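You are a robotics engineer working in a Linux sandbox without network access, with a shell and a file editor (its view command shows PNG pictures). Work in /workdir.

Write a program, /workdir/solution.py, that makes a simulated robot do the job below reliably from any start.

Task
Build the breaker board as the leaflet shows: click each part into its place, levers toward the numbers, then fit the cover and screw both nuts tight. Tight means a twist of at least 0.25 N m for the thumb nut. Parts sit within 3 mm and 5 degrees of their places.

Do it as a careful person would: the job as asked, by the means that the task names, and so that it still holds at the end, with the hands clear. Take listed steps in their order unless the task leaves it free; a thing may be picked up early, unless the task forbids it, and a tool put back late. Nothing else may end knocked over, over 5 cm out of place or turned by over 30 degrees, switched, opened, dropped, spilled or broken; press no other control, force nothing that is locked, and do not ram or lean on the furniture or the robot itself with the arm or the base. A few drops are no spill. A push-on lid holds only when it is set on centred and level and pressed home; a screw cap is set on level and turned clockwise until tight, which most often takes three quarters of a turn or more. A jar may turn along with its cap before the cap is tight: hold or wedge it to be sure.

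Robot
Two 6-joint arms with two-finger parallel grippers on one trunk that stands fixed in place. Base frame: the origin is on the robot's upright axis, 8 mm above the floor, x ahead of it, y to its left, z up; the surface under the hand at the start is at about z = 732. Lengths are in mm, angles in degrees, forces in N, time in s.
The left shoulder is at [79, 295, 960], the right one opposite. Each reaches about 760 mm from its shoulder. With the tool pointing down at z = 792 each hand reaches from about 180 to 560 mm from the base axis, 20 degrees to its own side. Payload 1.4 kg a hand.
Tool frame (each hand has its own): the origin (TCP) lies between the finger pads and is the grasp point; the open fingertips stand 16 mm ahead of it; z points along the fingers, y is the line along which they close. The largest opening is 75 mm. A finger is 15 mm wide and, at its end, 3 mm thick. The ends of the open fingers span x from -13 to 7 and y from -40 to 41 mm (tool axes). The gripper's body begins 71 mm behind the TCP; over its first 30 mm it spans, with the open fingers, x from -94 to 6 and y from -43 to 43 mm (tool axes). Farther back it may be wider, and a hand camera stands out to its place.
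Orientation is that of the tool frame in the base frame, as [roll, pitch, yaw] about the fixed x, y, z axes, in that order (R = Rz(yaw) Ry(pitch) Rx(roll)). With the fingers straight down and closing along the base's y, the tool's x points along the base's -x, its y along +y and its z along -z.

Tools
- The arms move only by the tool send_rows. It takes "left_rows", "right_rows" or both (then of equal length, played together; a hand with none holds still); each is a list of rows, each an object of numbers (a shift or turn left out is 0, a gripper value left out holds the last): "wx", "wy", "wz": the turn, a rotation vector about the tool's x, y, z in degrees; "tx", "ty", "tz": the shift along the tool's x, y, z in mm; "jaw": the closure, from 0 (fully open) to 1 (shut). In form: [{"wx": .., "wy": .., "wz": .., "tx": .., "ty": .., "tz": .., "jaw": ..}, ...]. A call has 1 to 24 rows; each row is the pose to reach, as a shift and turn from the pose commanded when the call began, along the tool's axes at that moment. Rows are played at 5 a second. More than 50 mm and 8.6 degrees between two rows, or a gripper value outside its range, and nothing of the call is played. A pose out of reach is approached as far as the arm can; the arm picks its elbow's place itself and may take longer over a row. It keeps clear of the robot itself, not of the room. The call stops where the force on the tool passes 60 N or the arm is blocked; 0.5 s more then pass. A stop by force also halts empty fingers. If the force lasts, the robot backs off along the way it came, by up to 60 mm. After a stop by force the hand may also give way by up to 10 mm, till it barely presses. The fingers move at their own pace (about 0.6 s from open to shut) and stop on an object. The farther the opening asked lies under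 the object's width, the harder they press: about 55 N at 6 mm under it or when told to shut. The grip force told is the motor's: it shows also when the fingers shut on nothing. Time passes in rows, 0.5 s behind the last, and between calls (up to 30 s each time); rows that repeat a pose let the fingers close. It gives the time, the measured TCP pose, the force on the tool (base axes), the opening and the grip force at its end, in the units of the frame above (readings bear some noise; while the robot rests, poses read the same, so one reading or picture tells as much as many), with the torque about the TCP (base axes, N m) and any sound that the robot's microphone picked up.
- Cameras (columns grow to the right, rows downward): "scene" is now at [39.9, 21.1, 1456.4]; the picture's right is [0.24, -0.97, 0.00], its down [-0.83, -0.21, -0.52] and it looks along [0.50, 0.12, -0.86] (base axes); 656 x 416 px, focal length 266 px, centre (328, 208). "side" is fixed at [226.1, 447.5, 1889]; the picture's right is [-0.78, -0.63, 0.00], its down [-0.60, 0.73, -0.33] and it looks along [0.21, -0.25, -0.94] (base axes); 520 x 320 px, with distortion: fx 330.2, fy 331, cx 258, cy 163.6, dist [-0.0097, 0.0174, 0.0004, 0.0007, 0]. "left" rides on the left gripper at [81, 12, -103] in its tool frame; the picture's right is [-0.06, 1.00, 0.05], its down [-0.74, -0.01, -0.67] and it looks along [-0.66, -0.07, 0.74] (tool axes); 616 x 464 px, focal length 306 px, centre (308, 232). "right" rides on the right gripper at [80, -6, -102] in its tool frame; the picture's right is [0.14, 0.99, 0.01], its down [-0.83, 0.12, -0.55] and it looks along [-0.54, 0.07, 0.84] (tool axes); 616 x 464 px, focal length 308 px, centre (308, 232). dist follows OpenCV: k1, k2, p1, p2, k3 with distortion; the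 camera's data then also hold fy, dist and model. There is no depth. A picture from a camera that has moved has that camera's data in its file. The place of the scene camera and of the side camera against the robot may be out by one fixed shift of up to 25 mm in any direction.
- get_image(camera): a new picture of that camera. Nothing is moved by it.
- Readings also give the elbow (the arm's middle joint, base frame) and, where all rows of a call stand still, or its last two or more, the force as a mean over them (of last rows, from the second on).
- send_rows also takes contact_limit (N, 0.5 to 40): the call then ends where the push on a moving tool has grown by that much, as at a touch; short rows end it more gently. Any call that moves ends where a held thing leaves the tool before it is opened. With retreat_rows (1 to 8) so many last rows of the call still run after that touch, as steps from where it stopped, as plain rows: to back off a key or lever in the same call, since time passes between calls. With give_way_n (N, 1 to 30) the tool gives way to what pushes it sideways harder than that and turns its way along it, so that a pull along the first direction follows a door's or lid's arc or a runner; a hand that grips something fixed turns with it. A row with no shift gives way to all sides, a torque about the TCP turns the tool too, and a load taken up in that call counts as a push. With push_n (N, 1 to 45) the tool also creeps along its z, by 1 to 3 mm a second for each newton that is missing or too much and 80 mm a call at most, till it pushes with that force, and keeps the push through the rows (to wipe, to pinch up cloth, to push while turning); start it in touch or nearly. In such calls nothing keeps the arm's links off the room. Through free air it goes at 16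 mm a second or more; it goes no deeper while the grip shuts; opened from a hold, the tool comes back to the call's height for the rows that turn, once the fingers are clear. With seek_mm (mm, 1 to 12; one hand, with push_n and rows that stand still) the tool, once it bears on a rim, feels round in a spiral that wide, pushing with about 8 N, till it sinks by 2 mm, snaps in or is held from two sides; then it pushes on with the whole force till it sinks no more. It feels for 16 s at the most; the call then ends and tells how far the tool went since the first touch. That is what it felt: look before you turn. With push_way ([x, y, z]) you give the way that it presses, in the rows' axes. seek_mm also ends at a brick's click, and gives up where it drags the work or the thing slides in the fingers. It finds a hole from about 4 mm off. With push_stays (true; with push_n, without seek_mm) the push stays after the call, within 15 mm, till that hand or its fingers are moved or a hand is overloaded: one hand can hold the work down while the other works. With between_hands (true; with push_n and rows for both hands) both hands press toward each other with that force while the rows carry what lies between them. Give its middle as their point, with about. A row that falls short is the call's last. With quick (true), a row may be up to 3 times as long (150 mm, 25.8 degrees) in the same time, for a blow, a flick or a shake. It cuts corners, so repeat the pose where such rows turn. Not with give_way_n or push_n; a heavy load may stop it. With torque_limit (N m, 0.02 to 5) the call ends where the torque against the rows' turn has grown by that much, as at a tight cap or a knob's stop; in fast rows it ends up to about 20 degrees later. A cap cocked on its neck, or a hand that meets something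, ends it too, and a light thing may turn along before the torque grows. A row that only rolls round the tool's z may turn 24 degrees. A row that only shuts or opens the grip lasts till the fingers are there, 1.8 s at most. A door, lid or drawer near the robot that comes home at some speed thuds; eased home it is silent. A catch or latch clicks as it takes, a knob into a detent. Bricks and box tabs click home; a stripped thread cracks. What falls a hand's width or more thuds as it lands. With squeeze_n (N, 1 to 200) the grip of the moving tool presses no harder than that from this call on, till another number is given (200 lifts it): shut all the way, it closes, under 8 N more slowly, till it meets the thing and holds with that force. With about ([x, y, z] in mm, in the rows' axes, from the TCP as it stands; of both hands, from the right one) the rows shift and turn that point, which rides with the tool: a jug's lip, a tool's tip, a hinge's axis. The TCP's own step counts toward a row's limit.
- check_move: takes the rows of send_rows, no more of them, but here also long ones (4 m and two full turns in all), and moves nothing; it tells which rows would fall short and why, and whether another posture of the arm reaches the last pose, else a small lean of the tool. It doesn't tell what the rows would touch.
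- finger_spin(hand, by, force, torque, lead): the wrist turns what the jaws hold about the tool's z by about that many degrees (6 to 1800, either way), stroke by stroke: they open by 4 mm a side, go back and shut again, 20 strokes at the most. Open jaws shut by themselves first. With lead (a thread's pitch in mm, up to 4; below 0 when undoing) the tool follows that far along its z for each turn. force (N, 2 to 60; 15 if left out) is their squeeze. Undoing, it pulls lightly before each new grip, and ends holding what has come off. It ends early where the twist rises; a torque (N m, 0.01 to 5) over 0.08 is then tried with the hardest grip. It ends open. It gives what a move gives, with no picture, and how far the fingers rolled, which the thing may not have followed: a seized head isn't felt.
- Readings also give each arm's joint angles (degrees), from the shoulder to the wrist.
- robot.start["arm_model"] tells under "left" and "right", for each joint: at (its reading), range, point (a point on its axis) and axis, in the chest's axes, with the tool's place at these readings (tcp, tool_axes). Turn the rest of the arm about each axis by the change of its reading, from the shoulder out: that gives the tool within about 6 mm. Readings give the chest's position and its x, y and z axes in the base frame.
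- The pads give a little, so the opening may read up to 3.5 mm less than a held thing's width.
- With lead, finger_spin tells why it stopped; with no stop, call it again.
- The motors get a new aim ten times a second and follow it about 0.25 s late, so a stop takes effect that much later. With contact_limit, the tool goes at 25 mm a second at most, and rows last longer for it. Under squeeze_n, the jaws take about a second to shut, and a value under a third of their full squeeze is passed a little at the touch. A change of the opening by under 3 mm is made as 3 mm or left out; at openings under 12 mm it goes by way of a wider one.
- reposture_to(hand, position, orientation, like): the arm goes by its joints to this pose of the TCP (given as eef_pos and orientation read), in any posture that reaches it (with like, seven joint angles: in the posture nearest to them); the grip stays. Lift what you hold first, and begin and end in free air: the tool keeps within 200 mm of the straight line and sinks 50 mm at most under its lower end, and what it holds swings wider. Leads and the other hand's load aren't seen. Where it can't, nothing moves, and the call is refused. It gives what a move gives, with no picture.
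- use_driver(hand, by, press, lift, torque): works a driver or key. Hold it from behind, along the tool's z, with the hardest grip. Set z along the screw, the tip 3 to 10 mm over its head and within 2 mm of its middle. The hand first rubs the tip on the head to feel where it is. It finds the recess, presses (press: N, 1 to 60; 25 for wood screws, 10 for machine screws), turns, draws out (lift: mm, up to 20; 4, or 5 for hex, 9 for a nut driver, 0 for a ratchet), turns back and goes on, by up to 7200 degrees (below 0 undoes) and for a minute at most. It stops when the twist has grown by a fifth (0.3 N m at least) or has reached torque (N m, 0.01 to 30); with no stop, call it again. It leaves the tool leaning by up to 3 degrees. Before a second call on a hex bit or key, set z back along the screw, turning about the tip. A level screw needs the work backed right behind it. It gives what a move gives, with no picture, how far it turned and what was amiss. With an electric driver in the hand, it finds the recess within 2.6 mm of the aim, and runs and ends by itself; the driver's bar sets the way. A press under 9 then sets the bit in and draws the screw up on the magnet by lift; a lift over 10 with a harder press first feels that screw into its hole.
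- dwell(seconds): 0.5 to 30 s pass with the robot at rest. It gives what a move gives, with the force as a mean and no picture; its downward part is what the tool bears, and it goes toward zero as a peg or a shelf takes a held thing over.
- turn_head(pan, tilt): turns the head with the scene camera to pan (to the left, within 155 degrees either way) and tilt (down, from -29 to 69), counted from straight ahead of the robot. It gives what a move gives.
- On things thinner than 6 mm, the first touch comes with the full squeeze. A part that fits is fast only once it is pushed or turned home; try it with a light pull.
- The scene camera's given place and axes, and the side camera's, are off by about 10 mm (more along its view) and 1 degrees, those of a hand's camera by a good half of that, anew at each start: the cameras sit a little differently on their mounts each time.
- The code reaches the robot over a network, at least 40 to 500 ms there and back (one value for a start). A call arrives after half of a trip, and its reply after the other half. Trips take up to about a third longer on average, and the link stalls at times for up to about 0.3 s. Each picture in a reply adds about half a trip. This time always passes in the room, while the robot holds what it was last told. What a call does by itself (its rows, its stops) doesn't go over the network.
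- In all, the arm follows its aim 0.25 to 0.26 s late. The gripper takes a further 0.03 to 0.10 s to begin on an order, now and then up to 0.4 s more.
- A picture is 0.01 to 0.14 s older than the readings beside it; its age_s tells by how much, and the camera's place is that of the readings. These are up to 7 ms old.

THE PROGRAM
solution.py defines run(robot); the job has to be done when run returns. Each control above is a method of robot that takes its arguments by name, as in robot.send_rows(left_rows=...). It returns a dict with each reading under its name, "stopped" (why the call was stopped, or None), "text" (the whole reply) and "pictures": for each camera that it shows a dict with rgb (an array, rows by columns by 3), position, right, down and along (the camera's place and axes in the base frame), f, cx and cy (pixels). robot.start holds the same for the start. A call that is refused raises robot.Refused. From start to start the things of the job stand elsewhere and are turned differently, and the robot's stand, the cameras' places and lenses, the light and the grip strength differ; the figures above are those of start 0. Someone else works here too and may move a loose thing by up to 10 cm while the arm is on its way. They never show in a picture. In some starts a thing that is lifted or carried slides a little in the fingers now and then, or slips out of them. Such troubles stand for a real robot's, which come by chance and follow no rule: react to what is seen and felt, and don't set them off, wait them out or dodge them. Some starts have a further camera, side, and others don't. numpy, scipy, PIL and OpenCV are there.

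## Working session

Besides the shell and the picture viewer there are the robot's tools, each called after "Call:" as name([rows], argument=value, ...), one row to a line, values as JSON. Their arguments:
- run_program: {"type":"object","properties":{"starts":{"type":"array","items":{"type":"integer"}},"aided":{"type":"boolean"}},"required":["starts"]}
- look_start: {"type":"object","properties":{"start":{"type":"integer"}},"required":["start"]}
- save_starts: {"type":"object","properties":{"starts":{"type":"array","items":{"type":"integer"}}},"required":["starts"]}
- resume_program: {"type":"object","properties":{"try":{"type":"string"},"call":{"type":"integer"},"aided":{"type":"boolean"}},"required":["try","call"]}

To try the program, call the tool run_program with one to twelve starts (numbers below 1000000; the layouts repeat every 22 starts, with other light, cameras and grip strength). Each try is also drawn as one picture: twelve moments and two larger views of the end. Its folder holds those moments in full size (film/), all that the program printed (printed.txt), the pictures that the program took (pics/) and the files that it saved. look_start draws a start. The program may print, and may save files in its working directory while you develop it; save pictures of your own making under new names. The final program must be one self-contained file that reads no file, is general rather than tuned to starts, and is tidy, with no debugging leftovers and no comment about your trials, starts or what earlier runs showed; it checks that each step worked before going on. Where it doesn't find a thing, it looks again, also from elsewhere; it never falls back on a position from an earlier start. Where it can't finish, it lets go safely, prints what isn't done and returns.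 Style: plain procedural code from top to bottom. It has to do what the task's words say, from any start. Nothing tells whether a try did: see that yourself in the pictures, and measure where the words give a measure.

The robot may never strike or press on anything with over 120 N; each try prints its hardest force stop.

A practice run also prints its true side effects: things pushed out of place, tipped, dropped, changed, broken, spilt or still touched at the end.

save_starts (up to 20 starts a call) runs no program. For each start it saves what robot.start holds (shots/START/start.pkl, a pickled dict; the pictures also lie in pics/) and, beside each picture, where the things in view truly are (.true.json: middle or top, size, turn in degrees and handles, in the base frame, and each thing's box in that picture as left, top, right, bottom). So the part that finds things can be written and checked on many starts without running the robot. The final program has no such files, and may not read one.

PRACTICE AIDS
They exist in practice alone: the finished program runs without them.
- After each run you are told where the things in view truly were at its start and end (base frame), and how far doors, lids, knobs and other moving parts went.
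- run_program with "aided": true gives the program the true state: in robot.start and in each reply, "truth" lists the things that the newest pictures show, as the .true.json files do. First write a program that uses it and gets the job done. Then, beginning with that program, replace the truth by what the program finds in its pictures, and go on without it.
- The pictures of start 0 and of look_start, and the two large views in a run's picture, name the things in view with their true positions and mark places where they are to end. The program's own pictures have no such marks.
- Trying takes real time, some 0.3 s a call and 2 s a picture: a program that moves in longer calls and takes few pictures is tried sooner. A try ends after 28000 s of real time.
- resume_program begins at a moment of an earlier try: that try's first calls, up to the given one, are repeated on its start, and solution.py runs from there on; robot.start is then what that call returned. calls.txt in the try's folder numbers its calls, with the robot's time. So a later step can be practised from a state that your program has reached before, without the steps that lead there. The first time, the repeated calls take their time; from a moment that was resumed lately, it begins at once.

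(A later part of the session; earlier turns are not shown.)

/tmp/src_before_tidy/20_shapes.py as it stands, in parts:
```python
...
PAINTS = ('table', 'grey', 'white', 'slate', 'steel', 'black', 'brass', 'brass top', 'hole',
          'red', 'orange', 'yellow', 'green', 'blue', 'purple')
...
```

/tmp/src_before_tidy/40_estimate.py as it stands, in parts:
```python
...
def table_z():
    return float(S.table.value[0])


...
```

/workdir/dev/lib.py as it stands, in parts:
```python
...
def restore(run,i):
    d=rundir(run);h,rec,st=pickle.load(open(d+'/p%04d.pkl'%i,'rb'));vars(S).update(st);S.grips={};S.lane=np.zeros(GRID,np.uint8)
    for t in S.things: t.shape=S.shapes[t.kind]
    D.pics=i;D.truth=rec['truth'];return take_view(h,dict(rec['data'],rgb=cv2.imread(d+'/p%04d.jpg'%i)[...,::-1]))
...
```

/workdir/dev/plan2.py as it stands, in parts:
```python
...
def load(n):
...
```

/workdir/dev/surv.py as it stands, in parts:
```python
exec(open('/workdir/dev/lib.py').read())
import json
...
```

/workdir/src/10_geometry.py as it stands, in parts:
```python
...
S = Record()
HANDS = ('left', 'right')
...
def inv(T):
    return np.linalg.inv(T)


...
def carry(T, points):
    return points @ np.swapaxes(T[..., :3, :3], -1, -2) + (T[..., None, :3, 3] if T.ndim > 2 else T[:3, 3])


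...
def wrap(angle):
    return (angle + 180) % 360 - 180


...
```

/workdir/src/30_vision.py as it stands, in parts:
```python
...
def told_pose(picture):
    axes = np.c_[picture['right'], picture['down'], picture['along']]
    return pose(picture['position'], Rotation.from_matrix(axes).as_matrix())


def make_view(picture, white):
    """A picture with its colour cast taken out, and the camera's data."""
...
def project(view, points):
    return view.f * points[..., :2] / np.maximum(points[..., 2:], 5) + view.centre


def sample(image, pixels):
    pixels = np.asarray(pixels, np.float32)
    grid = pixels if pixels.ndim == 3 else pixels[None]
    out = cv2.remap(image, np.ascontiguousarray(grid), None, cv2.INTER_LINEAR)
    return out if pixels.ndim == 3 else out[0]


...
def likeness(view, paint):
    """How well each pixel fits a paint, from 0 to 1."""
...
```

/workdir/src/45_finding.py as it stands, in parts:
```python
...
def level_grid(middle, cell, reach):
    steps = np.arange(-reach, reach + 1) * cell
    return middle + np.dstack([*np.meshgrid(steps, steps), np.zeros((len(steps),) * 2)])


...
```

```bash
cd /workdir && cat src/45_finding.py; python3 dev/show.py 042_start312869 0.7 3 raw 4 6 12 14 16 243
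```

```text
# ---------------------------------------------------------------- finding things anew

LARGE, NOSE = ('plate', 'cover'), 3
PLAIN = [PAINTS.index(name) for name in ('table', 'grey', 'white', 'slate', 'steel', 'black')]


def level_grid(middle, cell, reach):
    steps = np.arange(-reach, reach + 1) * cell
    return middle + np.dstack([*np.meshgrid(steps, steps), np.zeros((len(steps),) * 2)])


def on_level(view, image, points):
    return sample(image, project(view, carry(inv(camera_of(view)), points)))


def unexplained(view, paint):
    """The pixels where this paint can't belong to a known thing."""
    mask = view.free.copy()
    for thing, T in things_in_sight(view):
        if thing.kind not in LARGE or paint in PLAIN:
            for hull in thing.shape.hulls:
                fill(mask, project(view, carry(T, hull * S.scale)), 0)
    return cv2.erode(mask, np.ones((5, 5)))


def key_solid(kind):
    """The solid by which a kind of thing catches the eye."""
    return 2 if kind == 'nut' else NOSE if kind in MODULES and MODULES[kind][0] not in ('white', 'black') else 0


def peaks(worth, apart, least, count):
    worth, found = worth.copy(), []
    while len(found) < count and worth.max() > least:
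        row, column = np.unravel_index(worth.argmax(), worth.shape)
        found.append((row, column))
        cv2.circle(worth, (int(column), int(row)), apart, float(least), -1)
    return found


def sight_lines(view, kind):
    """Rays from the camera along which a thing of this kind may be, each with its promise and the view."""
    eye, paint = camera_of(view)[:3, 3], S.shapes[kind].paint[key_solid(kind)]
    cell = 1.3 if kind == 'nut' else 4.0
    points = level_grid(np.r_[eye[:2], table_z() + (NUT_TOP if kind == 'nut' else 30)], cell, int(480 / cell))
    near = (size(points - eye) < (620 if kind in LARGE else 540)) & (np.abs(points[..., :2] - [520, 0]) < [420, 780]).all(2)
    if kind == 'nut':
        light = on_level(view, view.value, points)
        ring = (np.abs(size(level_grid(0, cell, 7)) - 7.2 * S.scale) < 1.3).astype(np.uint8)
        warm = on_level(view, likeness(view, PAINTS.index('brass')) * unexplained(view, paint), points)
        worth = (cv2.erode(light, ring) - light) / (cv2.dilate(light, ring) + 5) * ramp(cv2.blur(warm, (13, 13)), 0.05, 0.3)
        found = peaks(worth * near, 15, 0.08, 4)
    else:
        worth = on_level(view, likeness(view, paint) * unexplained(view, paint), points)
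        width = 12 if kind in LARGE else 3.5 if paint in PLAIN else 2
        worth = cv2.GaussianBlur(worth, (0, 0), width) - 0.8 * cv2.GaussianBlur(worth, (0, 0), 3 * width)
        found = peaks(worth * near, int(3 * width + 6), 0.1, 4 if paint in PLAIN and kind not in LARGE else 3)
    return [(worth[at] * (1.6 - size(points[at] - eye) / 500), view, points[at] - eye) for at in found]


def guesses(view, kind, ray, gains):
    """Poses on the table along a ray, with how well their paints explain the picture, the best first."""
    shape, key, eye, found = S.shapes[kind], key_solid(kind), camera_of(view)[:3, 3], []
    anchor = (shape.low[key] + shape.high[key]) / 2 * S.scale * ([0, 0, 1] if kind in LARGE else 1)
    cell, reach, slack, step = (6.0, 34, 22, 7.5) if kind in LARGE else (3.0, 26, 4 if key else 8, 15)
    for rest in resting_poses(kind):
        key_place = carry(rest, anchor)
        middle = eye + ray * (table_z() + key_place[2] - eye[2]) / ray[2]
        if kind == 'nut':
            return [(1.0, pose(middle - key_place) @ rest)]
        seen = {paint: on_level(view, gain, level_grid(middle, cell, reach + slack)) for paint, gain in gains.items()}
        rays = level_grid(middle, cell, reach) - eye
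        for heading in np.arange(0, 180 if kind == 'cover' or kind == 'plate' and not fitted_parts() else 360, step):
            T = pose(middle) @ rot(2, heading) @ pose(-key_place) @ rest
            solid = cast(shape, carry(inv(T), eye) / S.scale, rays.reshape(-1, 3) @ T[:3, :3])[1].reshape(rays.shape[:2])
            rim = cv2.dilate((solid >= 0).astype(np.uint8), np.ones((5, 5))) > 0
            paints = np.where(solid >= 0, shape.paint[solid], rim - 1)
            score = sum(cv2.matchTemplate(seen[paint], (paints == paint).astype(np.float32), cv2.TM_CCORR) for paint in seen)
            _, best, _, at = cv2.minMaxLoc(score)
            found.append((best / np.sqrt(rim.sum()), shift(*(np.array(at) - slack) * cell, 0) @ T))
    kept = []
    for score, T in sorted(found, key=lambda guess: -guess[0]):
        if all(size(twist(inv(T) @ other)[3:]) > 25 for _, other in kept) and len(kept) < 3:
            kept.append((score, T))
    return kept


def paint_score(view, thing, T):
    """How well the paints on a thing's faces agree with the picture, and the part of it that shows."""
    shape = thing.shape
    box = project(view, carry(T, shape.box * S.scale))
    pixels = np.stack(np.meshgrid(*np.linspace(box.min(0), box.max(0), 45).T), -1).reshape(-1, 2)
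    solid = cast(shape, inv(T)[:3, 3] / S.scale, np.c_[pixels - view.centre, np.full(len(pixels), view.f)] @ T[:3, :3])[1]
    shown = (solid >= 0) & (sample(view.free, pixels) > 0.99)
    paints, counts = np.unique(shape.paint[solid[shown]], return_counts=True)
    scores = [sample(likeness(view, paint), pixels[shown & (shape.paint[solid] == paint)]).mean() for paint in paints]
    nose = ramp((solid[shown] == NOSE).sum(), 0, 0.08 * shown.sum() + 1) if thing.kind in MODULES else 1
    return nose * np.sqrt(counts) @ scores / (np.sqrt(counts).sum() + 1e-9), shown.sum() / max(1, (solid >= 0).sum())


def fit_guess(view, thing, T, leaning):
    """The fit near a guessed pose in the base frame, whichever way round does better, with its worth."""
    fits = []
    level = np.sqrt(np.diag(doubt_of(chain(seen_from(view, 'table'), shift(*T[:2, 3], 0)))))
    upward, tipping = (12, 14) if leaning else (level[2] + 1, level[3:5].max() + 0.5)
    T = inv(camera_of(view)) @ T
    for _ in range(1 if thing.kind in (*BARS, 'nut', 'blanking module') else 2):
        doubt = level_doubt(thing, camera_of(view) @ T, 4 + 0.4 * upward + 6 * (thing.kind in LARGE), 6, upward, tipping)
        fit = fit_shape(view, thing.shape, T, doubt, hiding(view, thing, T), good=0.85)
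        if fit is None or fit.match < 0.3:
            break
        fit.paint, fit.shown = paint_score(view, thing, fit.T)
        fit.worth = fit.match + 0.5 * fit.paint - 4 / fit.count - ramp(fit.shown, 0.8 if thing.kind in LARGE else 0.95, 0)
        favour = {'plate': len(fitted_parts()) / 100, 'cover': 0.1, 'light breaker': -0.1, 'blanking module': -0.1}
        fit.worth += favour.get(thing.kind, 0)
        fits.append(fit)
        T = fit.T @ rot(2, 180)
    return fits


def revisit(view):
    note_travel(S.arms[view.hand], view.q)


def discover(views, thing, least=1.0, leaning=False):
    """Searches pictures for a thing whose place isn't known; tells whether it is found."""
    def gain(paint):
        rival = np.maximum(likeness(view, 0), 0.45) if paint else 0.3
        return cv2.blur((likeness(view, paint) - rival) * unexplained(view, paint), (3, 3)) * (1 if paint in PLAIN else 2)

    best, source, leaning = Record(worth=0.0), None, leaning and (thing.kind not in LARGE or least <= 1)
    lines = sorted((ray for view in views for ray in sight_lines(view, thing.kind)), key=lambda ray: -ray[0])
    for tried, (_, view, ray) in enumerate(lines[:12 if least > 1 else 40]):
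        if best.worth < 1.22 - 0.04 * min(tried, 3):
            revisit(view)
            for score, T in guesses(view, thing.kind, ray, {paint: gain(paint) for paint in {0, *thing.shape.paint}}):
                for fit in fit_guess(view, thing, T, leaning) if score > 0 else ():
                    if fit.worth > best.worth:
                        best, source = fit, view
    note_guess(source, thing, best)  #DEV
    if best.worth < least - 0.05 * (thing.kind == 'nut'):
        return False
    revisit(source)
    T = inv(pose_of('table')) @ camera_of(source) @ best.T
    T = T if leaning else laid(thing, T)
    assign(thing, 'table', T, level_doubt(thing, T, 200, 60, *((30, 30) if leaning else ())))
    source.fits.append((thing, best))
    learn_fit(seen_from(source, thing), best, 0.25)
    for view in views:
        if view is not source and in_sight(view, inv(camera_of(view)) @ pose_of(thing), thing.shape):
            revisit(view)
            fit = match_thing(view, thing)
            if convincing(fit) and fit.match > 0.7 + 0.008 * fit.strain and fit.count > 45:
                view.fits.append((thing, fit))
                learn_fit(seen_from(view, thing), fit, 0.25)
    return True


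def solve_afresh(views):
    """Works the whole estimate out again from the first pictures at once, which undoes early errors."""
    for _ in range(3):
        weight, pull = np.zeros_like(S.doubt), np.zeros(len(S.doubt))
        for item in S.unknowns:
            off = twist(inv(item.value) @ item.first) if item.value.ndim == 2 else item.first - item.value
            weight[item.at, item.at], pull[item.at] = item.doubts ** -2.0, off / item.doubts ** 2
        for thing in known_things():
            thing.place.value, pull[thing.place.at] = laid(thing, thing.place.value), 0
            weight[np.ix_(thing.place.at, thing.place.at)] = inv(level_doubt(thing, thing.place.value, 200, 60, 0.3, 0.15))
        for view in views:
            revisit(view)
            drift, H, g = S.arms[view.hand].drift, np.zeros_like(weight), np.zeros_like(pull)
            drift.value, pull[drift.at] = np.eye(4), 0
            for thing, fit in view.fits:
                T, slopes = seen_from(view, thing)
                miss = twist(inv(T) @ pose(fit.T[:3, 3] * (1 if thing in HANDS else S.scale / fit.scale), fit.T[:3, :3]))
                slack = FIT_FLOOR + (slopes[:, drift.at] * DRIFT ** 2) @ slopes[:, drift.at].T
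                strain = miss @ np.linalg.solve(4 * np.eye(6) + fit.H @ slack, fit.H @ miss)
                soften = inv(4 * np.eye(6) + fit.H @ FIT_FLOOR) / (1 + (strain / 25) ** 2)
                H, g = H + slopes.T @ soften @ fit.H @ slopes, g + slopes.T @ soften @ (fit.H @ miss + fit.g)
            share = H[:, drift.at] @ inv(H[np.ix_(drift.at, drift.at)] + np.diag(DRIFT ** -2))
            rest = ~np.isin(np.arange(len(pull)), drift.at)
            weight += (H - share @ H[drift.at]) * np.outer(rest, rest)
            pull += (g - share @ g[drift.at]) * rest
        S.doubt = inv(weight)
        amend(S.doubt @ pull)
```

View /workdir/v/a.png

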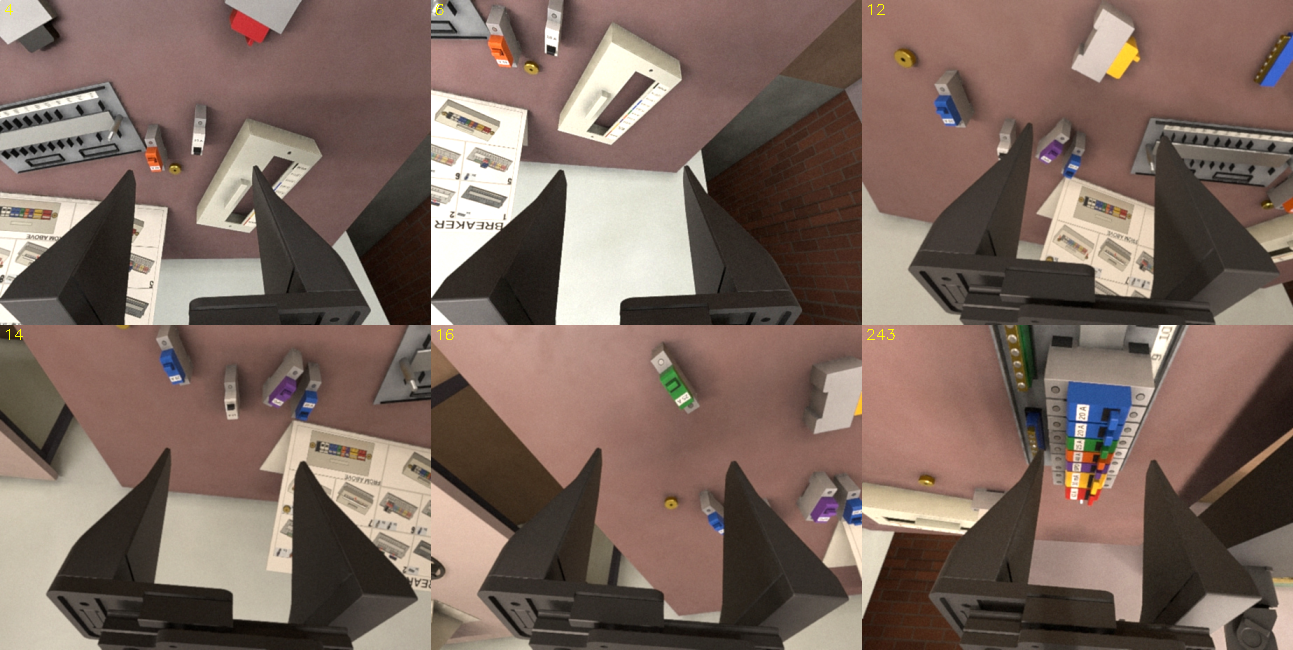

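```bash
cd /workdir && cat src/30_vision.py
```

```text
# ---------------------------------------------------------------- pictures

def told_pose(picture):
    axes = np.c_[picture['right'], picture['down'], picture['along']]
    return pose(picture['position'], Rotation.from_matrix(axes).as_matrix())


def make_view(picture, white):
    """A picture with its colour cast taken out, and the camera's data."""
    rgb = cv2.GaussianBlur(picture['rgb'].astype(np.float32), (0, 0), 0.6)
    burnt = ramp(rgb.min(2, keepdims=True), 205, 245)
    rgb = (rgb / (white * (1 - burnt) + burnt)).astype(np.float32)
    hue, saturation, value = cv2.split(cv2.cvtColor(cv2.GaussianBlur(rgb, (0, 0), 0.6), cv2.COLOR_RGB2HSV))
    return Record(rgb=rgb, hue=hue, saturation=saturation * value / (value + 4), value=value, maps={},
                  f=picture['f'], centre=np.array([picture['cx'], picture['cy']]) - 0.5,
                  free=np.ones(value.shape, np.float32), table=(30.0, 0.38, 110.0))


def project(view, points):
    return view.f * points[..., :2] / np.maximum(points[..., 2:], 5) + view.centre


def sample(image, pixels):
    pixels = np.asarray(pixels, np.float32)
    grid = pixels if pixels.ndim == 3 else pixels[None]
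    out = cv2.remap(image, np.ascontiguousarray(grid), None, cv2.INTER_LINEAR)
    return out if pixels.ndim == 3 else out[0]


def fill(image, pixels, value):
    hull = cv2.convexHull(np.round(np.clip(pixels, -4000, 4000) * 16).astype(np.int32))
    cv2.fillConvexPoly(image, hull, value, cv2.LINE_8, 4)


def learn_table(view, where):
    chosen = (where > 0) & (np.abs(wrap(view.hue - 32)) < 35) & (view.saturation > 0.12)
    if chosen.sum() > 500:
        hue, saturation, value = (layer[chosen][::7] for layer in (view.hue, view.saturation, view.value))
        view.table = (float(np.median(wrap(hue))), float(np.median(saturation)), float(np.median(value)))
    view.maps = {}


def likeness(view, paint):
    """How well each pixel fits a paint, from 0 to 1."""
    if paint in view.maps:
        return view.maps[paint]
    name, sat = PAINTS[paint], view.saturation
    table_hue, table_sat, table_value = view.table
    light = view.value / table_value

    def tint(hue, width, pale, full):
        return ramp(np.abs(wrap(view.hue - hue)), width + 7, width) * ramp(sat, pale, full)

    strong = max(table_sat + 0.08, 0.46)
    plain = ramp(sat * ramp(np.abs(wrap(view.hue - table_hue)), 90, 40), 0.75 * table_sat, 0.35 * table_sat)
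    plain = plain * ramp(sat, 0.40, 0.24)
    if name == 'table':
        out = tint(table_hue, 22, 0.35 * table_sat, 0.75 * table_sat) * ramp(sat, table_sat + 0.3, table_sat + 0.14)
    elif name == 'grey':
        out = plain * ramp(light, 0.42, 0.65)
    elif name == 'white':
        out = plain * ramp(light, 0.5, 1.35)
    elif name == 'slate':
        out = plain * ramp(light, 0.3, 0.6)
    elif name == 'steel':
        out = plain * ramp(light, 0.25, 0.5)
    elif name == 'black':
        out = ramp(light, 0.75, 0.4) * ramp(sat * light, 0.17, 0.08)
    elif name in ('brass', 'brass top'):
        out = tint(42, 24, 0.2, 0.35) * ramp(sat * view.hue - table_sat * table_hue, -9, 10)
    elif name == 'hole':
        out = ramp(view.value / (cv2.morphologyEx(view.value, cv2.MORPH_CLOSE, np.ones((21, 21))) + 1), 1.15, 0.6)
    else:
        out = tint(*{'red': (0, 15, strong, strong + 0.14), 'orange': (22, 8, strong, strong + 0.16),
                     'yellow': (48, 11, strong, strong + 0.16), 'green': (132, 30, 0.22, 0.4),
                     'blue': (222, 17, 0.3, 0.48), 'purple': (269, 19, 0.24, 0.4)}[name])
    view.maps[paint] = out.astype(np.float32)
    return view.maps[paint]


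def soft_likeness(view, paint, blur):
    if (paint, blur) not in view.maps:
        width = (2 * blur + 1,) * 2
        view.maps[paint, blur] = cv2.blur(cv2.blur(likeness(view, paint), width), width)
    return view.maps[paint, blur]


def facing_edges(shape, eye):
    """Edge points that the shape itself doesn't hide: rows, places, the way across and the paints on both sides."""
    E = shape.edges
    rays = unit(E[:, :3] - eye)
    first, second = (rays * E[:, 6:9]).sum(1) < 0, (rays * E[:, 9:12]).sum(1) < 0
    rows = np.flatnonzero(first | second | ~E[:, 6:9].any(1))
    E, rays, crease = E[rows], rays[rows], (first & second)[rows]
    outward = unit(E[:, 6:9] + E[:, 9:12])
    across = unit(np.cross(E[:, 3:6], rays))
    across *= np.where((across * outward).sum(1) < 0, -1, 1)[:, None]
    X = E[:, :3] + E[:, 12:13] * np.where(crease[:, None], outward, across)
    if shape.low is None:
        return rows, X, across, np.outer(shape.paint, np.ones(len(X), int))
    aside = across * (0.2 + 0.45 * E[:, 12:13])
    depth, solid, face = (a.reshape(2, -1) for a in cast(shape, eye, np.r_[X - aside, X + aside] - eye))
    depth = (depth - 1) * size(X - eye)
    paint = np.where(solid < 0, 0, shape.paint[solid])
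    slack = 1.5 + 1.5 * E[:, 12]
    keep = (solid == E[:, 13]).any(0) & (depth.min(0) > -slack) & (solid[0] >= 0)
    keep &= (paint[0] != paint[1]) | (face[0] != face[1]) | (np.abs(depth[0] - depth[1]) > 4 * slack)
    keep &= ~(crease & (solid[0] == solid[1]) & (E[:, 12] > 0.7)) & (paint != PAINTS.index('black')).any(0)
    return rows[keep], X[keep], across[keep], paint[:, keep]


def visible_edges(view, shape, T, others=(), masked=True):
    """The shape's edges that show at the pose T in the camera's frame; others may hide them."""
    rows, X, across, paint = facing_edges(shape, inv(T)[:3, 3] / S.scale)
    Y = carry(T, X * S.scale)
    pixel = project(view, Y)
    keep = (Y[:, 2] > 30) & (np.abs(pixel - view.centre) < view.centre - 3).all(1)
    if masked and keep.any():
        keep &= sample(view.free, pixel) > 0.99
    for other, place in others:
        if keep.any():
            back = inv(place)
            keep[keep] = cast(other, back[:3, 3] / S.scale, Y[keep] @ back[:3, :3].T / S.scale)[0] > 0.995
    X, Y, pixel = X[keep] * S.scale, Y[keep], pixel[keep]
    normal = across[keep] @ T[:3, :3].T
    slope = across[keep] * (view.f / Y[:, 2] / size(normal[:, :2]))[:, None]
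    return Record(rows=rows[keep], X=X, Y=Y, pixel=pixel, normal=unit(normal[:, :2]), paint=paint[:, keep],
                  J=np.c_[slope, np.radians(np.cross(X, slope))])


def edge_points(view, edges, reach):
    """For each edge, its likeliest offsets in pixels and how much each counts."""
    steps = np.arange(-reach - 2, reach + 2.01, 0.5)
    grid = edges.pixel[:, None] + steps[:, None] * edges.normal[:, None]
    along = edges.normal[:, None, ::-1] * [1, -1]
    colour = sum(sample(view.rgb, grid + k * along) for k in (-1, 0, 1)) / 3
    rise = size(colour[:, 2:] - colour[:, :-2])
    fit = np.zeros((2,) + grid.shape[:2])
    for paint in np.unique(edges.paint):
        rows = (edges.paint == paint).any(0)
        values = sample(likeness(view, paint), grid[rows])
        for side in (0, 1):
            fit[side, edges.paint[side] == paint] = values[edges.paint[side, rows] == paint]
    outside = edges.paint[1] == 0
    fit[1, outside] = np.maximum(fit[1, outside], 1 - 0.7 * fit[0, outside])
    before, peak, after = rise[:, 2:-4], rise[:, 3:-3], rise[:, 4:-2]
    value = colour.mean(2)
    contrast = peak / (value[:, 4:-4] + 25)
    worth = ramp(contrast, 0.015, 0.09) * (0.2 + 0.8 * fit[0, :, :-8]) * (0.2 + 0.8 * fit[1, :, 8:])
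    shade = np.select([edges.paint == PAINTS.index('black'), edges.paint == PAINTS.index('white')], [-1, 1])
    wrong = (shade[1] - shade[0])[:, None] * (value[:, 5:-3] - value[:, 3:-5]) < 0
    worth *= np.where(wrong, np.where(outside[:, None], 0.6, 0.05), 1) * (peak >= before) * (peak > after)
    worth *= sample(view.free, grid[:, 4:-4]) > 0.99
    offset = steps[4:-4] + np.clip(0.25 * (before - after) / np.minimum(before - 2 * peak + after, -1e-6), -0.3, 0.3)
    best = np.argsort(-worth * (1 - 0.4 * np.abs(offset) / reach), 1)[:, :2 + reach // 3]
    return np.take_along_axis(offset, best, 1), np.take_along_axis(worth, best, 1)


def rough_fit(view, shape, T, doubt, others=()):
    """Searches the poses that the doubt (a twist's covariance) allows for the best match of paints."""
    values, vectors = np.linalg.eigh(doubt)
    root = vectors * np.sqrt(np.maximum(values, 1e-12))
    tries = S.random.normal(size=(1200, 6)) * 1.25
    tries[0] = 0
    best, blur = np.zeros(6), None
    for _ in range(6):
        now = T @ nudge(root @ best)
        edges = visible_edges(view, shape, now, others, masked=False)
        rows = np.flatnonzero(edges.paint[0] != edges.paint[1])
        if len(rows) < 8:
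            break
        rows = S.random.permutation(rows)[:150]
        X, Y, normal, paints = edges.X[rows], edges.Y[rows], edges.normal[rows], edges.paint[:, rows]
        if blur is None:
            blur = min(np.median(size(edges.J @ root)) / 2.5, np.ptp(edges.pixel, axis=0).min() / 8, 7)
        width = int(max(1, round(blur)))
        moves = [project(view, carry(now @ nudge(0.01 * way), X)) - edges.pixel[rows] for way in root.T]
        pixel = (project(view, Y) + np.tensordot(tries - best, 100 * np.array(moves), 1)).astype(np.float32)
        gain = np.zeros(pixel.shape[:2], np.float32)
        for paint in np.unique(paints):
            use = (paints == paint).any(0)
            step = (normal[use] * (width + 0.7) * np.where(paints[0, use] == paint, -1, 1)[:, None]).astype(np.float32)
            image = soft_likeness(view, paint, width)
            gain[:, use] += sample(image, pixel[:, use] + step) - sample(image, pixel[:, use] - step)
        free = sample(view.free, pixel)
        score = (gain * free + 0.15 * (1 - free)).mean(1) - 0.004 * (tries ** 2).sum(1)
        elite = tries[np.argsort(-score)[:25]]
        best = elite[0]
        scatter = np.linalg.cholesky(np.cov(elite.T) + 1e-5 * np.eye(6))
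        tries = elite[S.random.integers(0, 25, 400) ** 2 // 25] + 0.6 * S.random.normal(size=(400, 6)) @ scatter.T
        tries[0] = best
        blur *= 0.65
    return T @ nudge(root @ best)


def fine_fit(view, shape, T, expected, doubt, others=()):
    """Draws the shape's edges onto the picture's. Gives the pose, what the edges tell and how many agree."""
    doubt = doubt + 1e-8 * np.eye(6)
    prior = inv(doubt)
    for reach, starts, widths in ((8, 24, (3.0, 2.2, 1.6, 1.2, 1.2)), (3, 1, (1.2, 0.9, 0.7, 0.7))):
        edges = visible_edges(view, shape, T, others)
        if len(edges.rows) < 10:
            return None
        offsets, worth = edge_points(view, edges, reach)
        each, off = np.arange(len(offsets)), twist(inv(expected) @ T)
        steps = S.random.normal(size=(starts, 6)) @ np.linalg.cholesky(doubt).T
        steps *= np.minimum(1, np.linspace(0, reach, starts) / np.abs(steps @ edges.J.T).max(1))[:, None]
        trust = 4 / (1 + len(each) / 60)
        for width in widths:
            weights = worth / (1 + ((offsets - (steps @ edges.J.T)[..., None]) / width) ** 2) ** 2
            choice, weight = weights.argmax(2), weights.max(2)
            H, g = trust * (edges.J.T * weight[:, None]) @ edges.J, trust * (weight * offsets[each, choice]) @ edges.J
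            steps = np.linalg.solve(H + prior, (g - prior @ off)[..., None])[..., 0]
        best = np.argmax(trust * weight.sum(1) - 0.5 * ((steps + off) @ prior * (steps + off)).sum(1))
        step, choice, weight, H, g = (rows[best] for rows in (steps, choice, weight, H, g))
        T = T @ nudge(step)
    miss = offsets[each, choice] - edges.J @ step
    agree = ramp(worth[each, choice], 0.05, 0.4) * ramp(np.abs(miss), 1.6, 0.7)
    telling = np.where(edges.paint[0] != edges.paint[1], 1, 0.3)
    off = twist(inv(expected) @ T)
    return Record(T=T, scale=S.scale, H=H, g=g - H @ step, match=agree @ telling / telling.sum(), count=telling.sum(),
                  strain=off @ prior @ off)


def fit_shape(view, shape, T, doubt, others=(), good=0.7):
    """The best fit near the pose T in the camera's frame, or None where too little shows."""
    fits = [fine_fit(view, shape, T, T, doubt, others)]
    for _ in range(2):
        if fits[-1] is not None and fits[-1].match > good:
            break
        fits.append(fine_fit(view, shape, rough_fit(view, shape, T, doubt, others), T, doubt, others))
        good -= 0.1
    fits = [fit for fit in fits if fit is not None]
    return max(fits, key=lambda fit: fit.match * fit.count / (fit.count + 10) - 0.002 * fit.strain, default=None)
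```

```bash
cd /workdir && cat src/90_begin.py; grep -n "def take_view" -A32 src/40_estimate.py; cat dev/surv.py | head -40; cat > /tmp/t2.py <<'E'
exec(open('/workdir/dev/lib.py').read())
np.set_printoptions(precision=2,suppress=True)
ims=[]
for i in (4,14,16,243):
    v=restore('042_start312869',i)
    print(i,v.hand,S.arms[v.hand].white,np.round(v.table,2),S.scale,table_z(), np.percentile(wrap(v.hue[:200]),[25,50,75]),np.percentile(v.saturation[:200],[25,50,75]))
    ims.append(np.hstack([np.uint8(np.clip(v.rgb[...,::-1],0,255))]+[cv2.cvtColor(np.uint8(255*likeness(v,PAINTS.index(n))),cv2.COLOR_GRAY2BGR) for n in ('table','grey')])[:280])
cv2.imwrite('v/a.png',cv2.resize(np.vstack(ims),None,fx=.7,fy=.7,interpolation=cv2.INTER_AREA))
E
python3 /tmp/t2.py
```

```text
def begin(robot):
    vars(S).clear()
    S.robot, S.random, S.shapes, S.snapped = robot, np.random.default_rng(1), make_shapes(), False
    S.doubt, S.unknowns, S.things, S.arms, S.scale = np.zeros((0, 0)), [], [], {}, 1.0
    S.doubted, S.first_views, S.grips, S.lane = [], [], {}, np.zeros(GRID, np.uint8)
    S.ground = S.leaflet = S.pairs = None
    S.turns = np.array([pose(axes=axes) for axes in Rotation.from_quat(S.random.normal(size=(6000, 4))).as_matrix()])
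    S.size, S.table = add_unknown(np.array([1.0]), [0.05]), add_unknown(np.array([738.0]), [10.0])
    for hand in HANDS:
        start, camera = read_pose(robot.start, hand), told_pose(robot.start['pictures'][hand])
        S.arms[hand] = Record(aim=start, q=inverse(hand, start), sag=np.zeros(6), casts=[], drift=add_unknown(np.eye(4), DRIFT),
                              bend=add_unknown(np.zeros(10), [1.0, 1.2, 1.5, 2.0, 2.0, 2.5, 0.15, 0.2, 0.5, 0.5]),
                              mount=add_unknown(inv(start) @ camera, [3.5, 3.5, 8.0, 0.5, 0.5, 0.5]))
    note_reply(robot.start)
    for hand in HANDS:
        learn_mount(take_view(hand, robot.start['pictures'][hand]))
    for kind in KIT:
        add_thing(kind)
    S.plate = S.things[KIT.index('plate')]


def build():
    """Works through the leaflet; a part that has come off again is fitted anew."""
    persist(find_all)
    against_truth(S.robot.start.get('truth'))  #DEV
    S.drag = plan_drag()
    persist(bring_plate)
    for _ in range(2 * len(STEPS)):
        if steps_left():
            persist(advance)


def run(robot):
    robot = Spy(robot)  #DEV
    begin(robot)
    try:
        build()
    except Exception as trouble:
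        log(traceback.format_exc())  #DEV
        print(f'Giving up: {trouble}.')
    for _ in range(3):
        with suppress(Setback, robot.Refused, ValueError):
            free_hands()
            for hand in HANDS:
                park(hand)
            break
    print(f'Not done: {", ".join(kind for kind, _ in steps_left())}.' if steps_left() else 'The board is built.')
172:def take_view(hand, picture=None):
173-    arm = S.arms[hand]
174-    picture = picture or listen(S.robot.get_image(camera=hand))['pictures'][hand]
175-    body = np.median(picture['rgb'][-24:, 150:450].reshape(-1, 3), 0) + 1.0
176-    arm.casts.append(body / body.mean())
177-    view = make_view(picture, np.median(arm.casts[:12], 0))
178-    view.hand, view.q, view.fits = hand, arm.q, []
179-    mask_grippers(view)
180-    learn_table(view, view.free)
181-    return view
182-
183-
184-def mask_grippers(view):
185-    for hand in HANDS:
186-        T = inv(camera_of(view)) @ tool_of(hand)
187-        for hull in gripper_hulls(S.arms[hand].gap):
188-            points = carry(T, hull)
189-            if points[:, 2].min() > 5:
190-                fill(view.free, project(view, points), 0)
191-    margin = int(np.clip(5 + 8 * np.sqrt(S.doubt[(S.arms[view.hand].mount.at[0],) * 2]), 5, 35)) | 1
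192-    view.free = cv2.erode(view.free, np.ones((margin, margin)))
193-
194-
195-def learn_mount(view):
196-    """Finds how the camera truly sits, by the hand's own open fingers."""
197-    bare = Record(**{**vars(view), 'free': np.ones_like(view.free)})
198-    frame, shape = seen_from(view, view.hand), finger_shape(S.arms[view.hand].gap)
199-    shape.edges[:, :3] /= S.scale
200-    fit = fit_shape(bare, shape, frame[0], doubt_of(frame) + 4 * FIT_FLOOR, good=0.9)
201-    if fit is not None and fit.match > 0.7:
202-        view.fits.append((view.hand, fit))
203-        learn_fit(frame, fit, 0.5)
204-
exec(open('/workdir/dev/lib.py').read())
import json
def note_fit(*a): pass
G=[]
def note_guess(view,thing,f): G.append((view,thing,f))
def replay(d,n=8):
    views=[]
    for i in range(1,n+1):
        h,rec,st=pickle.load(open(d+'/p%04d.pkl'%i,'rb'))
        if i==1:
            vars(S).update(st);S.grips={};S.lane=np.zeros(GRID,np.uint8)
            S.ground=None;S.things.sort(key=lambda t:KIT.index(t.kind))
            for u in S.unknowns:
                if not hasattr(u,'first'): u.first=u.value;u.doubts=np.sqrt(np.diag(S.doubt)[u.at])
            for t in S.things: t.shape=S.shapes[t.kind]
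        for k in HANDS: note_travel(S.arms[k],st['arms'][k].q);S.arms[k].gap=st['arms'][k].gap
        v=take_view(h,dict(rec['data'],rgb=cv2.imread(d+'/p%04d.jpg'%i)[...,::-1]));v.i=i;learn_mount(v);v.free=np.ones_like(v.free);mask_grippers(v);views.append(v)
    return views
def tile(v,f,txt,c=None,w=None):
    if c is None: c=(f.edges.pixel.max(0)+f.edges.pixel.min(0))/2;w=np.ptp(f.edges.pixel,axis=0).max()
    w=int(w*1.3);k=150/w
    im=cv2.resize(cv2.getRectSubPix(cv2.convertScaleAbs(v.rgb[...,::-1],alpha=130/v.table[2]),(w,w),tuple(c)),(150,150),interpolation=cv2.INTER_CUBIC if k>1 else cv2.INTER_AREA)
    if hasattr(f,'edges'):
        for p,x in zip(f.edges.pixel,f.weight): cv2.circle(im,tuple(np.int32(((p-c)*k+74.5)*16)),10,(0,255,0) if x>.15 else (255,0,255),-1,16,4)
    for i,l in enumerate(txt.split('|')): cv2.putText(im,l,(2,12+132*i),0,.4,(0,255,255))
    return im
def mont(ims,fn):
    if ims: ims=ims[:50];ims+=[ims[0]*0]*(-len(ims)%10);cv2.imwrite(fn,np.vstack([np.hstack(ims[i:i+10]) for i in range(0,len(ims),10)]))
if __name__=='__main__':
  ims=[]
  for d in sys.argv[2:]:
    t0=time.time();G.clear();views=replay(d);search(views,1.0)
    print(d,' '.join('%s%.2f'%(t.kind[:4],f.worth) for v,t,f in G),'%.0fs'%(time.time()-t0));against_truth(pickle.load(open(d+'/truth.pkl','rb')))
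    ims+=[tile(v,f,'%s/%d %s|w%.2f m%.2f p%.2f'%(d.split('start')[1],v.i,t.kind,f.worth,f.match,f.paint)) for v,t,f in G if v and f.worth<1.09]
  mont(ims,sys.argv[1])Traceback (most recent call last):
  File "/tmp/t2.py", line 6, in <module>
    print(i,v.hand,S.arms[v.hand].white,np.round(v.table,2),S.scale,table_z(), np.percentile(wrap(v.hue[:200]),[25,50,75]),np.percentile(v.saturation[:200],[25,50,75]))
                   ^^^^^^^^^^^^^^^^^^^^
AttributeError: 'types.SimpleNamespace' object has no attribute 'white'
```

View /workdir/v/a.png

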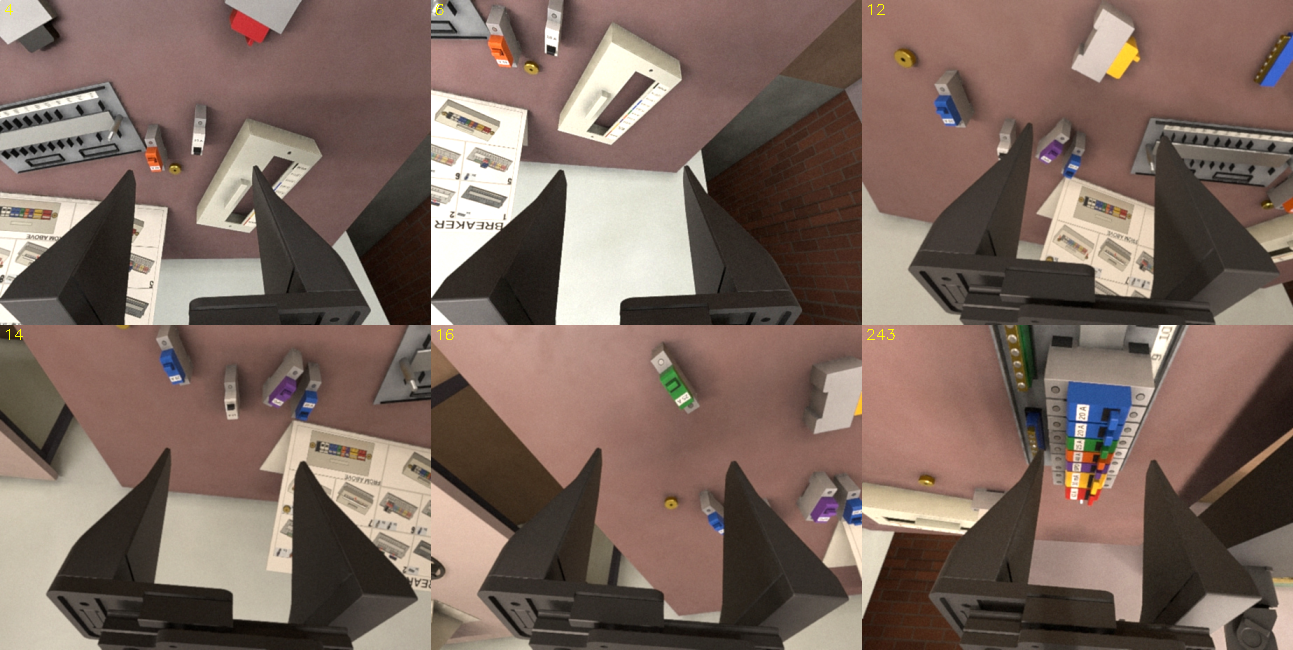

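```bash
cd /workdir && sed -i 's/S.arms\[v.hand\].white/np.median(S.arms[v.hand].casts[:12],0)/' /tmp/t2.py && python3 /tmp/t2.py
```

```text
4 left [1.09 1.   0.91] [19.18  0.5  24.6 ] 1.0 738.0 [-28.5  -19.56 -13.38] [0.12 0.15 0.16]
14 right [1.15 0.99 0.85] [31.38  0.27 95.34] 1.0 738.0 [-23.92 -16.86 -11.86] [0.11 0.14 0.15]
16 right [1.15 0.99 0.85] [32.78  0.3  58.14] 1.0 738.0 [-34.48 -22.   -15.63] [0.11 0.13 0.15]
243 right [1.15 0.99 0.86] [22.4   0.25 33.2 ] 0.9297513852548923 740.7809055254822 [-138.54  -15.83   -9.74] [0.13 0.15 0.16]
```

View /workdir/v/a.png

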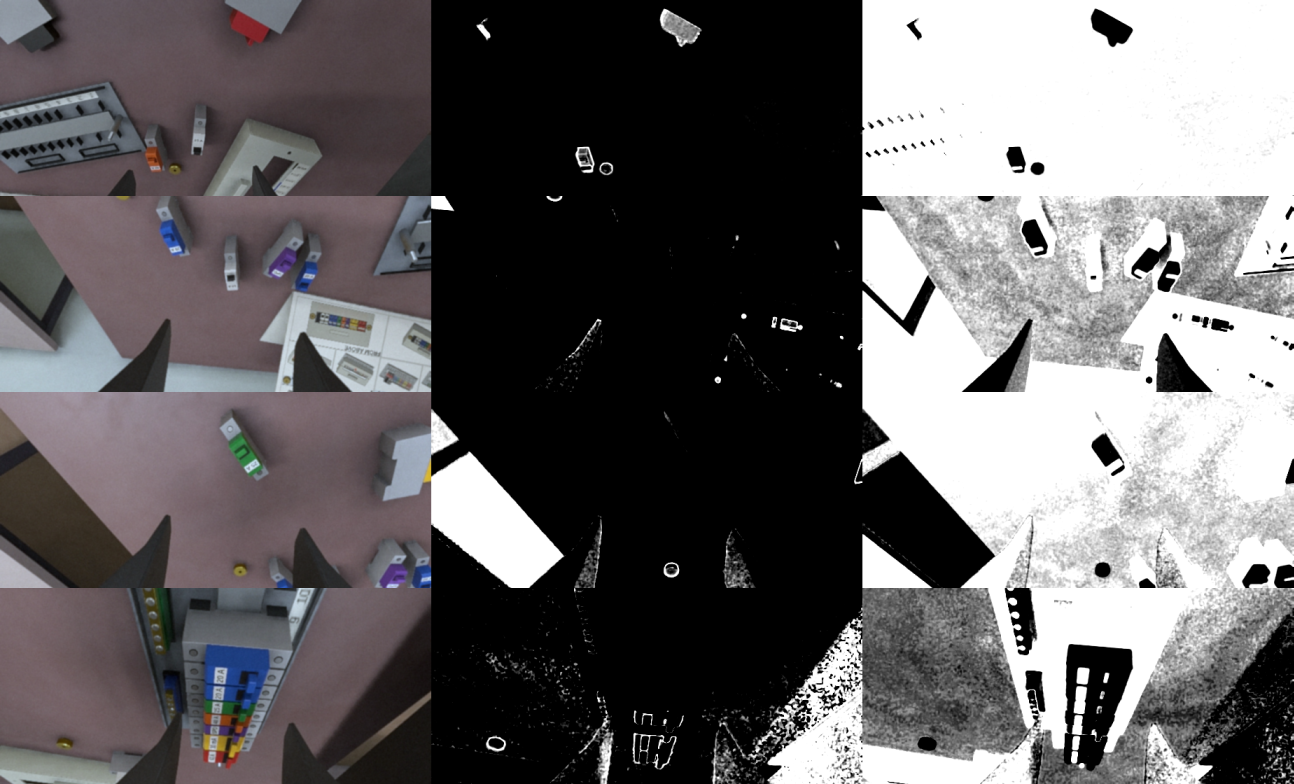

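```bash
cd /workdir; cat > dev/tabcol.py <<'E'
exec(open('/workdir/dev/lib.py').read())
import json
def colour(rgb,d):
    body=np.median(rgb[-24:,150:450].reshape(-1,3),0)+1.;w=body/body.mean()
    v=make_view(dict(d,rgb=rgb),w);T=told_pose(d)
    P=level_grid(np.array([450,0,738.]),6,80).reshape(-1,3);P=P[np.abs(P[:,0]-450)<200]
    px=project(v,carry(inv(T),P));ok=(np.abs(px-v.centre)<v.centre-3).all(1)&(px[:,1]<200)
    if ok.sum()<50: return None
    c=np.median(sample(v.rgb,px[ok]),0);return c,w
R=[]
for f in sorted(glob.glob('shots/*/start.pkl')):
    s=pickle.load(open(f,'rb'));n=f.split('/')[1]
    cs=[colour(s['pictures'][h]['rgb'],s['pictures'][h]) for h in HANDS];cs=[c for c in cs if c]
    if cs: R.append((n,np.mean([c[0] for c in cs],0),np.mean([c[1] for c in cs],0)))
seen={r[0] for r in R}
for d in sorted(glob.glob('runs/0[34]*_start*')):
    n=d.split('start')[1]
    if n in seen or not os.path.exists(d+'/p0004.pkl'): continue
    seen.add(n);h,rec,st=pickle.load(open(d+'/p0004.pkl','rb'));c=colour(cv2.imread(d+'/p0004.jpg')[...,::-1],rec['data'])
    if c: R.append((n,*c))
H=[(n,cv2.cvtColor(np.float32(c)[None,None],cv2.COLOR_RGB2HSV)[0,0],c) for n,c,w in R]
H.sort(key=lambda r:wrap(r[1][0]))
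print(len(H))
f=lambda r:'%s:%.0f/%.2f'%(r[0],wrap(r[1][0]),r[1][1])
print('hue',*map(f,H[:12]),'...',*map(f,H[-12:]));H.sort(key=lambda r:r[1][1]);print('sat',*map(f,H[:12]),'...',*map(f,H[-8:]))
C=np.array([r[2]/r[2].mean() for r in H]);print(C.mean(0),C.std(0),C.min(0),C.max(0))
M=np.full((500,500,3),255,'u1');cv2.drawMarker(M,(100,400),(0,0,0))
for n,h,c in H: cv2.circle(M,(int(100+600*h[1]*np.cos(np.radians(h[0]))),int(400-600*h[1]*np.sin(np.radians(h[0])))),6,tuple(float(x) for x in c[::-1]/c.max()*170),-1,16)
cv2.imwrite('v/a.png',M)
E
python3 dev/tabcol.py
```

```text
74
hue 312869:-21/0.14 70:-2/0.17 500007:1/0.18 419314:2/0.29 7:4/0.27 4754:5/0.24 77:8/0.28 242220:8/0.22 31415:10/0.21 67:11/0.26 66:12/0.32 55555:12/0.30 ... 90210:42/0.44 2:44/0.37 5:44/0.44 76:45/0.33 9:45/0.33 11:46/0.40 2718:46/0.34 15:46/0.55 75:46/0.36 892433:48/0.35 85:49/0.49 84:49/0.45
sat 312869:-21/0.14 70:-2/0.17 500007:1/0.18 13:24/0.19 69:13/0.19 288967:14/0.21 31415:10/0.21 242220:8/0.22 14:33/0.23 880011:16/0.23 4754:5/0.24 87:18/0.25 ... 1:31/0.44 90210:42/0.44 5:44/0.44 84:49/0.45 999983:36/0.45 123478:34/0.47 85:49/0.49 15:46/0.55
[1.19 1.   0.81] [0.05 0.05 0.08] [1.08 0.89 0.58] [1.29 1.13 0.99]
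```

Call:
save_starts(starts=[610001,610002,610003,610004,610005,610006,610007,610008,610009,610010,610011,610012,610013,610014,610015,610016,610017,610018,610019,610020])

```text
shots/610001: start.pkl, pics/000_scene.true.json, pics/000_right.true.json, pics/000_left.true.json, pics/000_side.true.json
shots/610002: start.pkl, pics/000_scene.true.json, pics/000_right.true.json, pics/000_left.true.json, pics/000_side.true.json
shots/610003: start.pkl, pics/000_scene.true.json, pics/000_right.true.json, pics/000_left.true.json, pics/000_side.true.json
shots/610004: start.pkl, pics/000_scene.true.json, pics/000_right.true.json, pics/000_left.true.json, pics/000_side.true.json
shots/610005: start.pkl, pics/000_scene.true.json, pics/000_right.true.json, pics/000_left.true.json, pics/000_side.true.json
shots/610006: start.pkl, pics/000_scene.true.json, pics/000_right.true.json, pics/000_left.true.json, pics/000_side.true.json
shots/610007: start.pkl, pics/000_scene.true.json, pics/000_right.true.json, pics/000_left.true.json, pics/000_side.true.json
shots/610008: start.pkl, pics/000_scene.true.json, pics/000_right.true.json, pics/000_left.true.json, pics/000_side.true.json
shots/610009: start.pkl, pics/000_scene.true.json, pics/000_right.true.json, pics/000_left.true.json, pics/000_side.true.json
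shots/610010: start.pkl, pics/000_scene.true.json, pics/000_right.true.json, pics/000_left.true.json, pics/000_side.true.json
shots/610011: start.pkl, pics/000_scene.true.json, pics/000_right.true.json, pics/000_left.true.json, pics/000_side.true.json
shots/610012: start.pkl, pics/000_scene.true.json, pics/000_right.true.json, pics/000_left.true.json, pics/000_side.true.json
shots/610013: start.pkl, pics/000_scene.true.json, pics/000_right.true.json, pics/000_left.true.json, pics/000_side.true.json
shots/610014: start.pkl, pics/000_scene.true.json, pics/000_right.true.json, pics/000_left.true.json, pics/000_side.true.json
shots/610015: start.pkl, pics/000_scene.true.json, pics/000_right.true.json, pics/000_left.true.json, pics/000_side.true.json
shots/610016: start.pkl, pics/000_scene.true.json, pics/000_right.true.json, pics/000_left.true.json, pics/000_side.true.json
shots/610017: start.pkl, pics/000_scene.true.json, pics/000_right.true.json, pics/000_left.true.json, pics/000_side.true.json
shots/610018: start.pkl, pics/000_scene.true.json, pics/000_right.true.json, pics/000_left.true.json, pics/000_side.true.json
shots/610019: start.pkl, pics/000_scene.true.json, pics/000_right.true.json, pics/000_left.true.json, pics/000_side.true.json
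shots/610020: start.pkl, pics/000_scene.true.json, pics/000_right.true.json, pics/000_left.true.json, pics/000_side.true.json
```

Call:
save_starts(starts=[1021,1022,1023,1024,1025,1026,1027,1028,1029,1030,1031,1032,1033,1034,1035,1036,1037,1038,1039,1040])

```text
shots/1021: start.pkl, pics/000_scene.true.json, pics/000_right.true.json, pics/000_left.true.json, pics/000_side.true.json
shots/1022: start.pkl, pics/000_scene.true.json, pics/000_right.true.json, pics/000_left.true.json, pics/000_side.true.json
shots/1023: start.pkl, pics/000_scene.true.json, pics/000_right.true.json, pics/000_left.true.json, pics/000_side.true.json
shots/1024: start.pkl, pics/000_scene.true.json, pics/000_right.true.json, pics/000_left.true.json, pics/000_side.true.json
shots/1025: start.pkl, pics/000_scene.true.json, pics/000_right.true.json, pics/000_left.true.json, pics/000_side.true.json
shots/1026: start.pkl, pics/000_scene.true.json, pics/000_right.true.json, pics/000_left.true.json, pics/000_side.true.json
shots/1027: start.pkl, pics/000_scene.true.json, pics/000_right.true.json, pics/000_left.true.json, pics/000_side.true.json
shots/1028: start.pkl, pics/000_scene.true.json, pics/000_right.true.json, pics/000_left.true.json, pics/000_side.true.json
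shots/1029: start.pkl, pics/000_scene.true.json, pics/000_right.true.json, pics/000_left.true.json, pics/000_side.true.json
shots/1030: start.pkl, pics/000_scene.true.json, pics/000_right.true.json, pics/000_left.true.json, pics/000_side.true.json
shots/1031: start.pkl, pics/000_scene.true.json, pics/000_right.true.json, pics/000_left.true.json, pics/000_side.true.json
shots/1032: start.pkl, pics/000_scene.true.json, pics/000_right.true.json, pics/000_left.true.json, pics/000_side.true.json
shots/1033: start.pkl, pics/000_scene.true.json, pics/000_right.true.json, pics/000_left.true.json, pics/000_side.true.json
shots/1034: start.pkl, pics/000_scene.true.json, pics/000_right.true.json, pics/000_left.true.json, pics/000_side.true.json
shots/1035: start.pkl, pics/000_scene.true.json, pics/000_right.true.json, pics/000_left.true.json, pics/000_side.true.json
shots/1036: start.pkl, pics/000_scene.true.json, pics/000_right.true.json, pics/000_left.true.json, pics/000_side.true.json
shots/1037: start.pkl, pics/000_scene.true.json, pics/000_right.true.json, pics/000_left.true.json, pics/000_side.true.json
shots/1038: start.pkl, pics/000_scene.true.json, pics/000_right.true.json, pics/000_left.true.json, pics/000_side.true.json
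shots/1039: start.pkl, pics/000_scene.true.json, pics/000_right.true.json, pics/000_left.true.json, pics/000_side.true.json
shots/1040: start.pkl, pics/000_scene.true.json, pics/000_right.true.json, pics/000_left.true.json, pics/000_side.true.json
```

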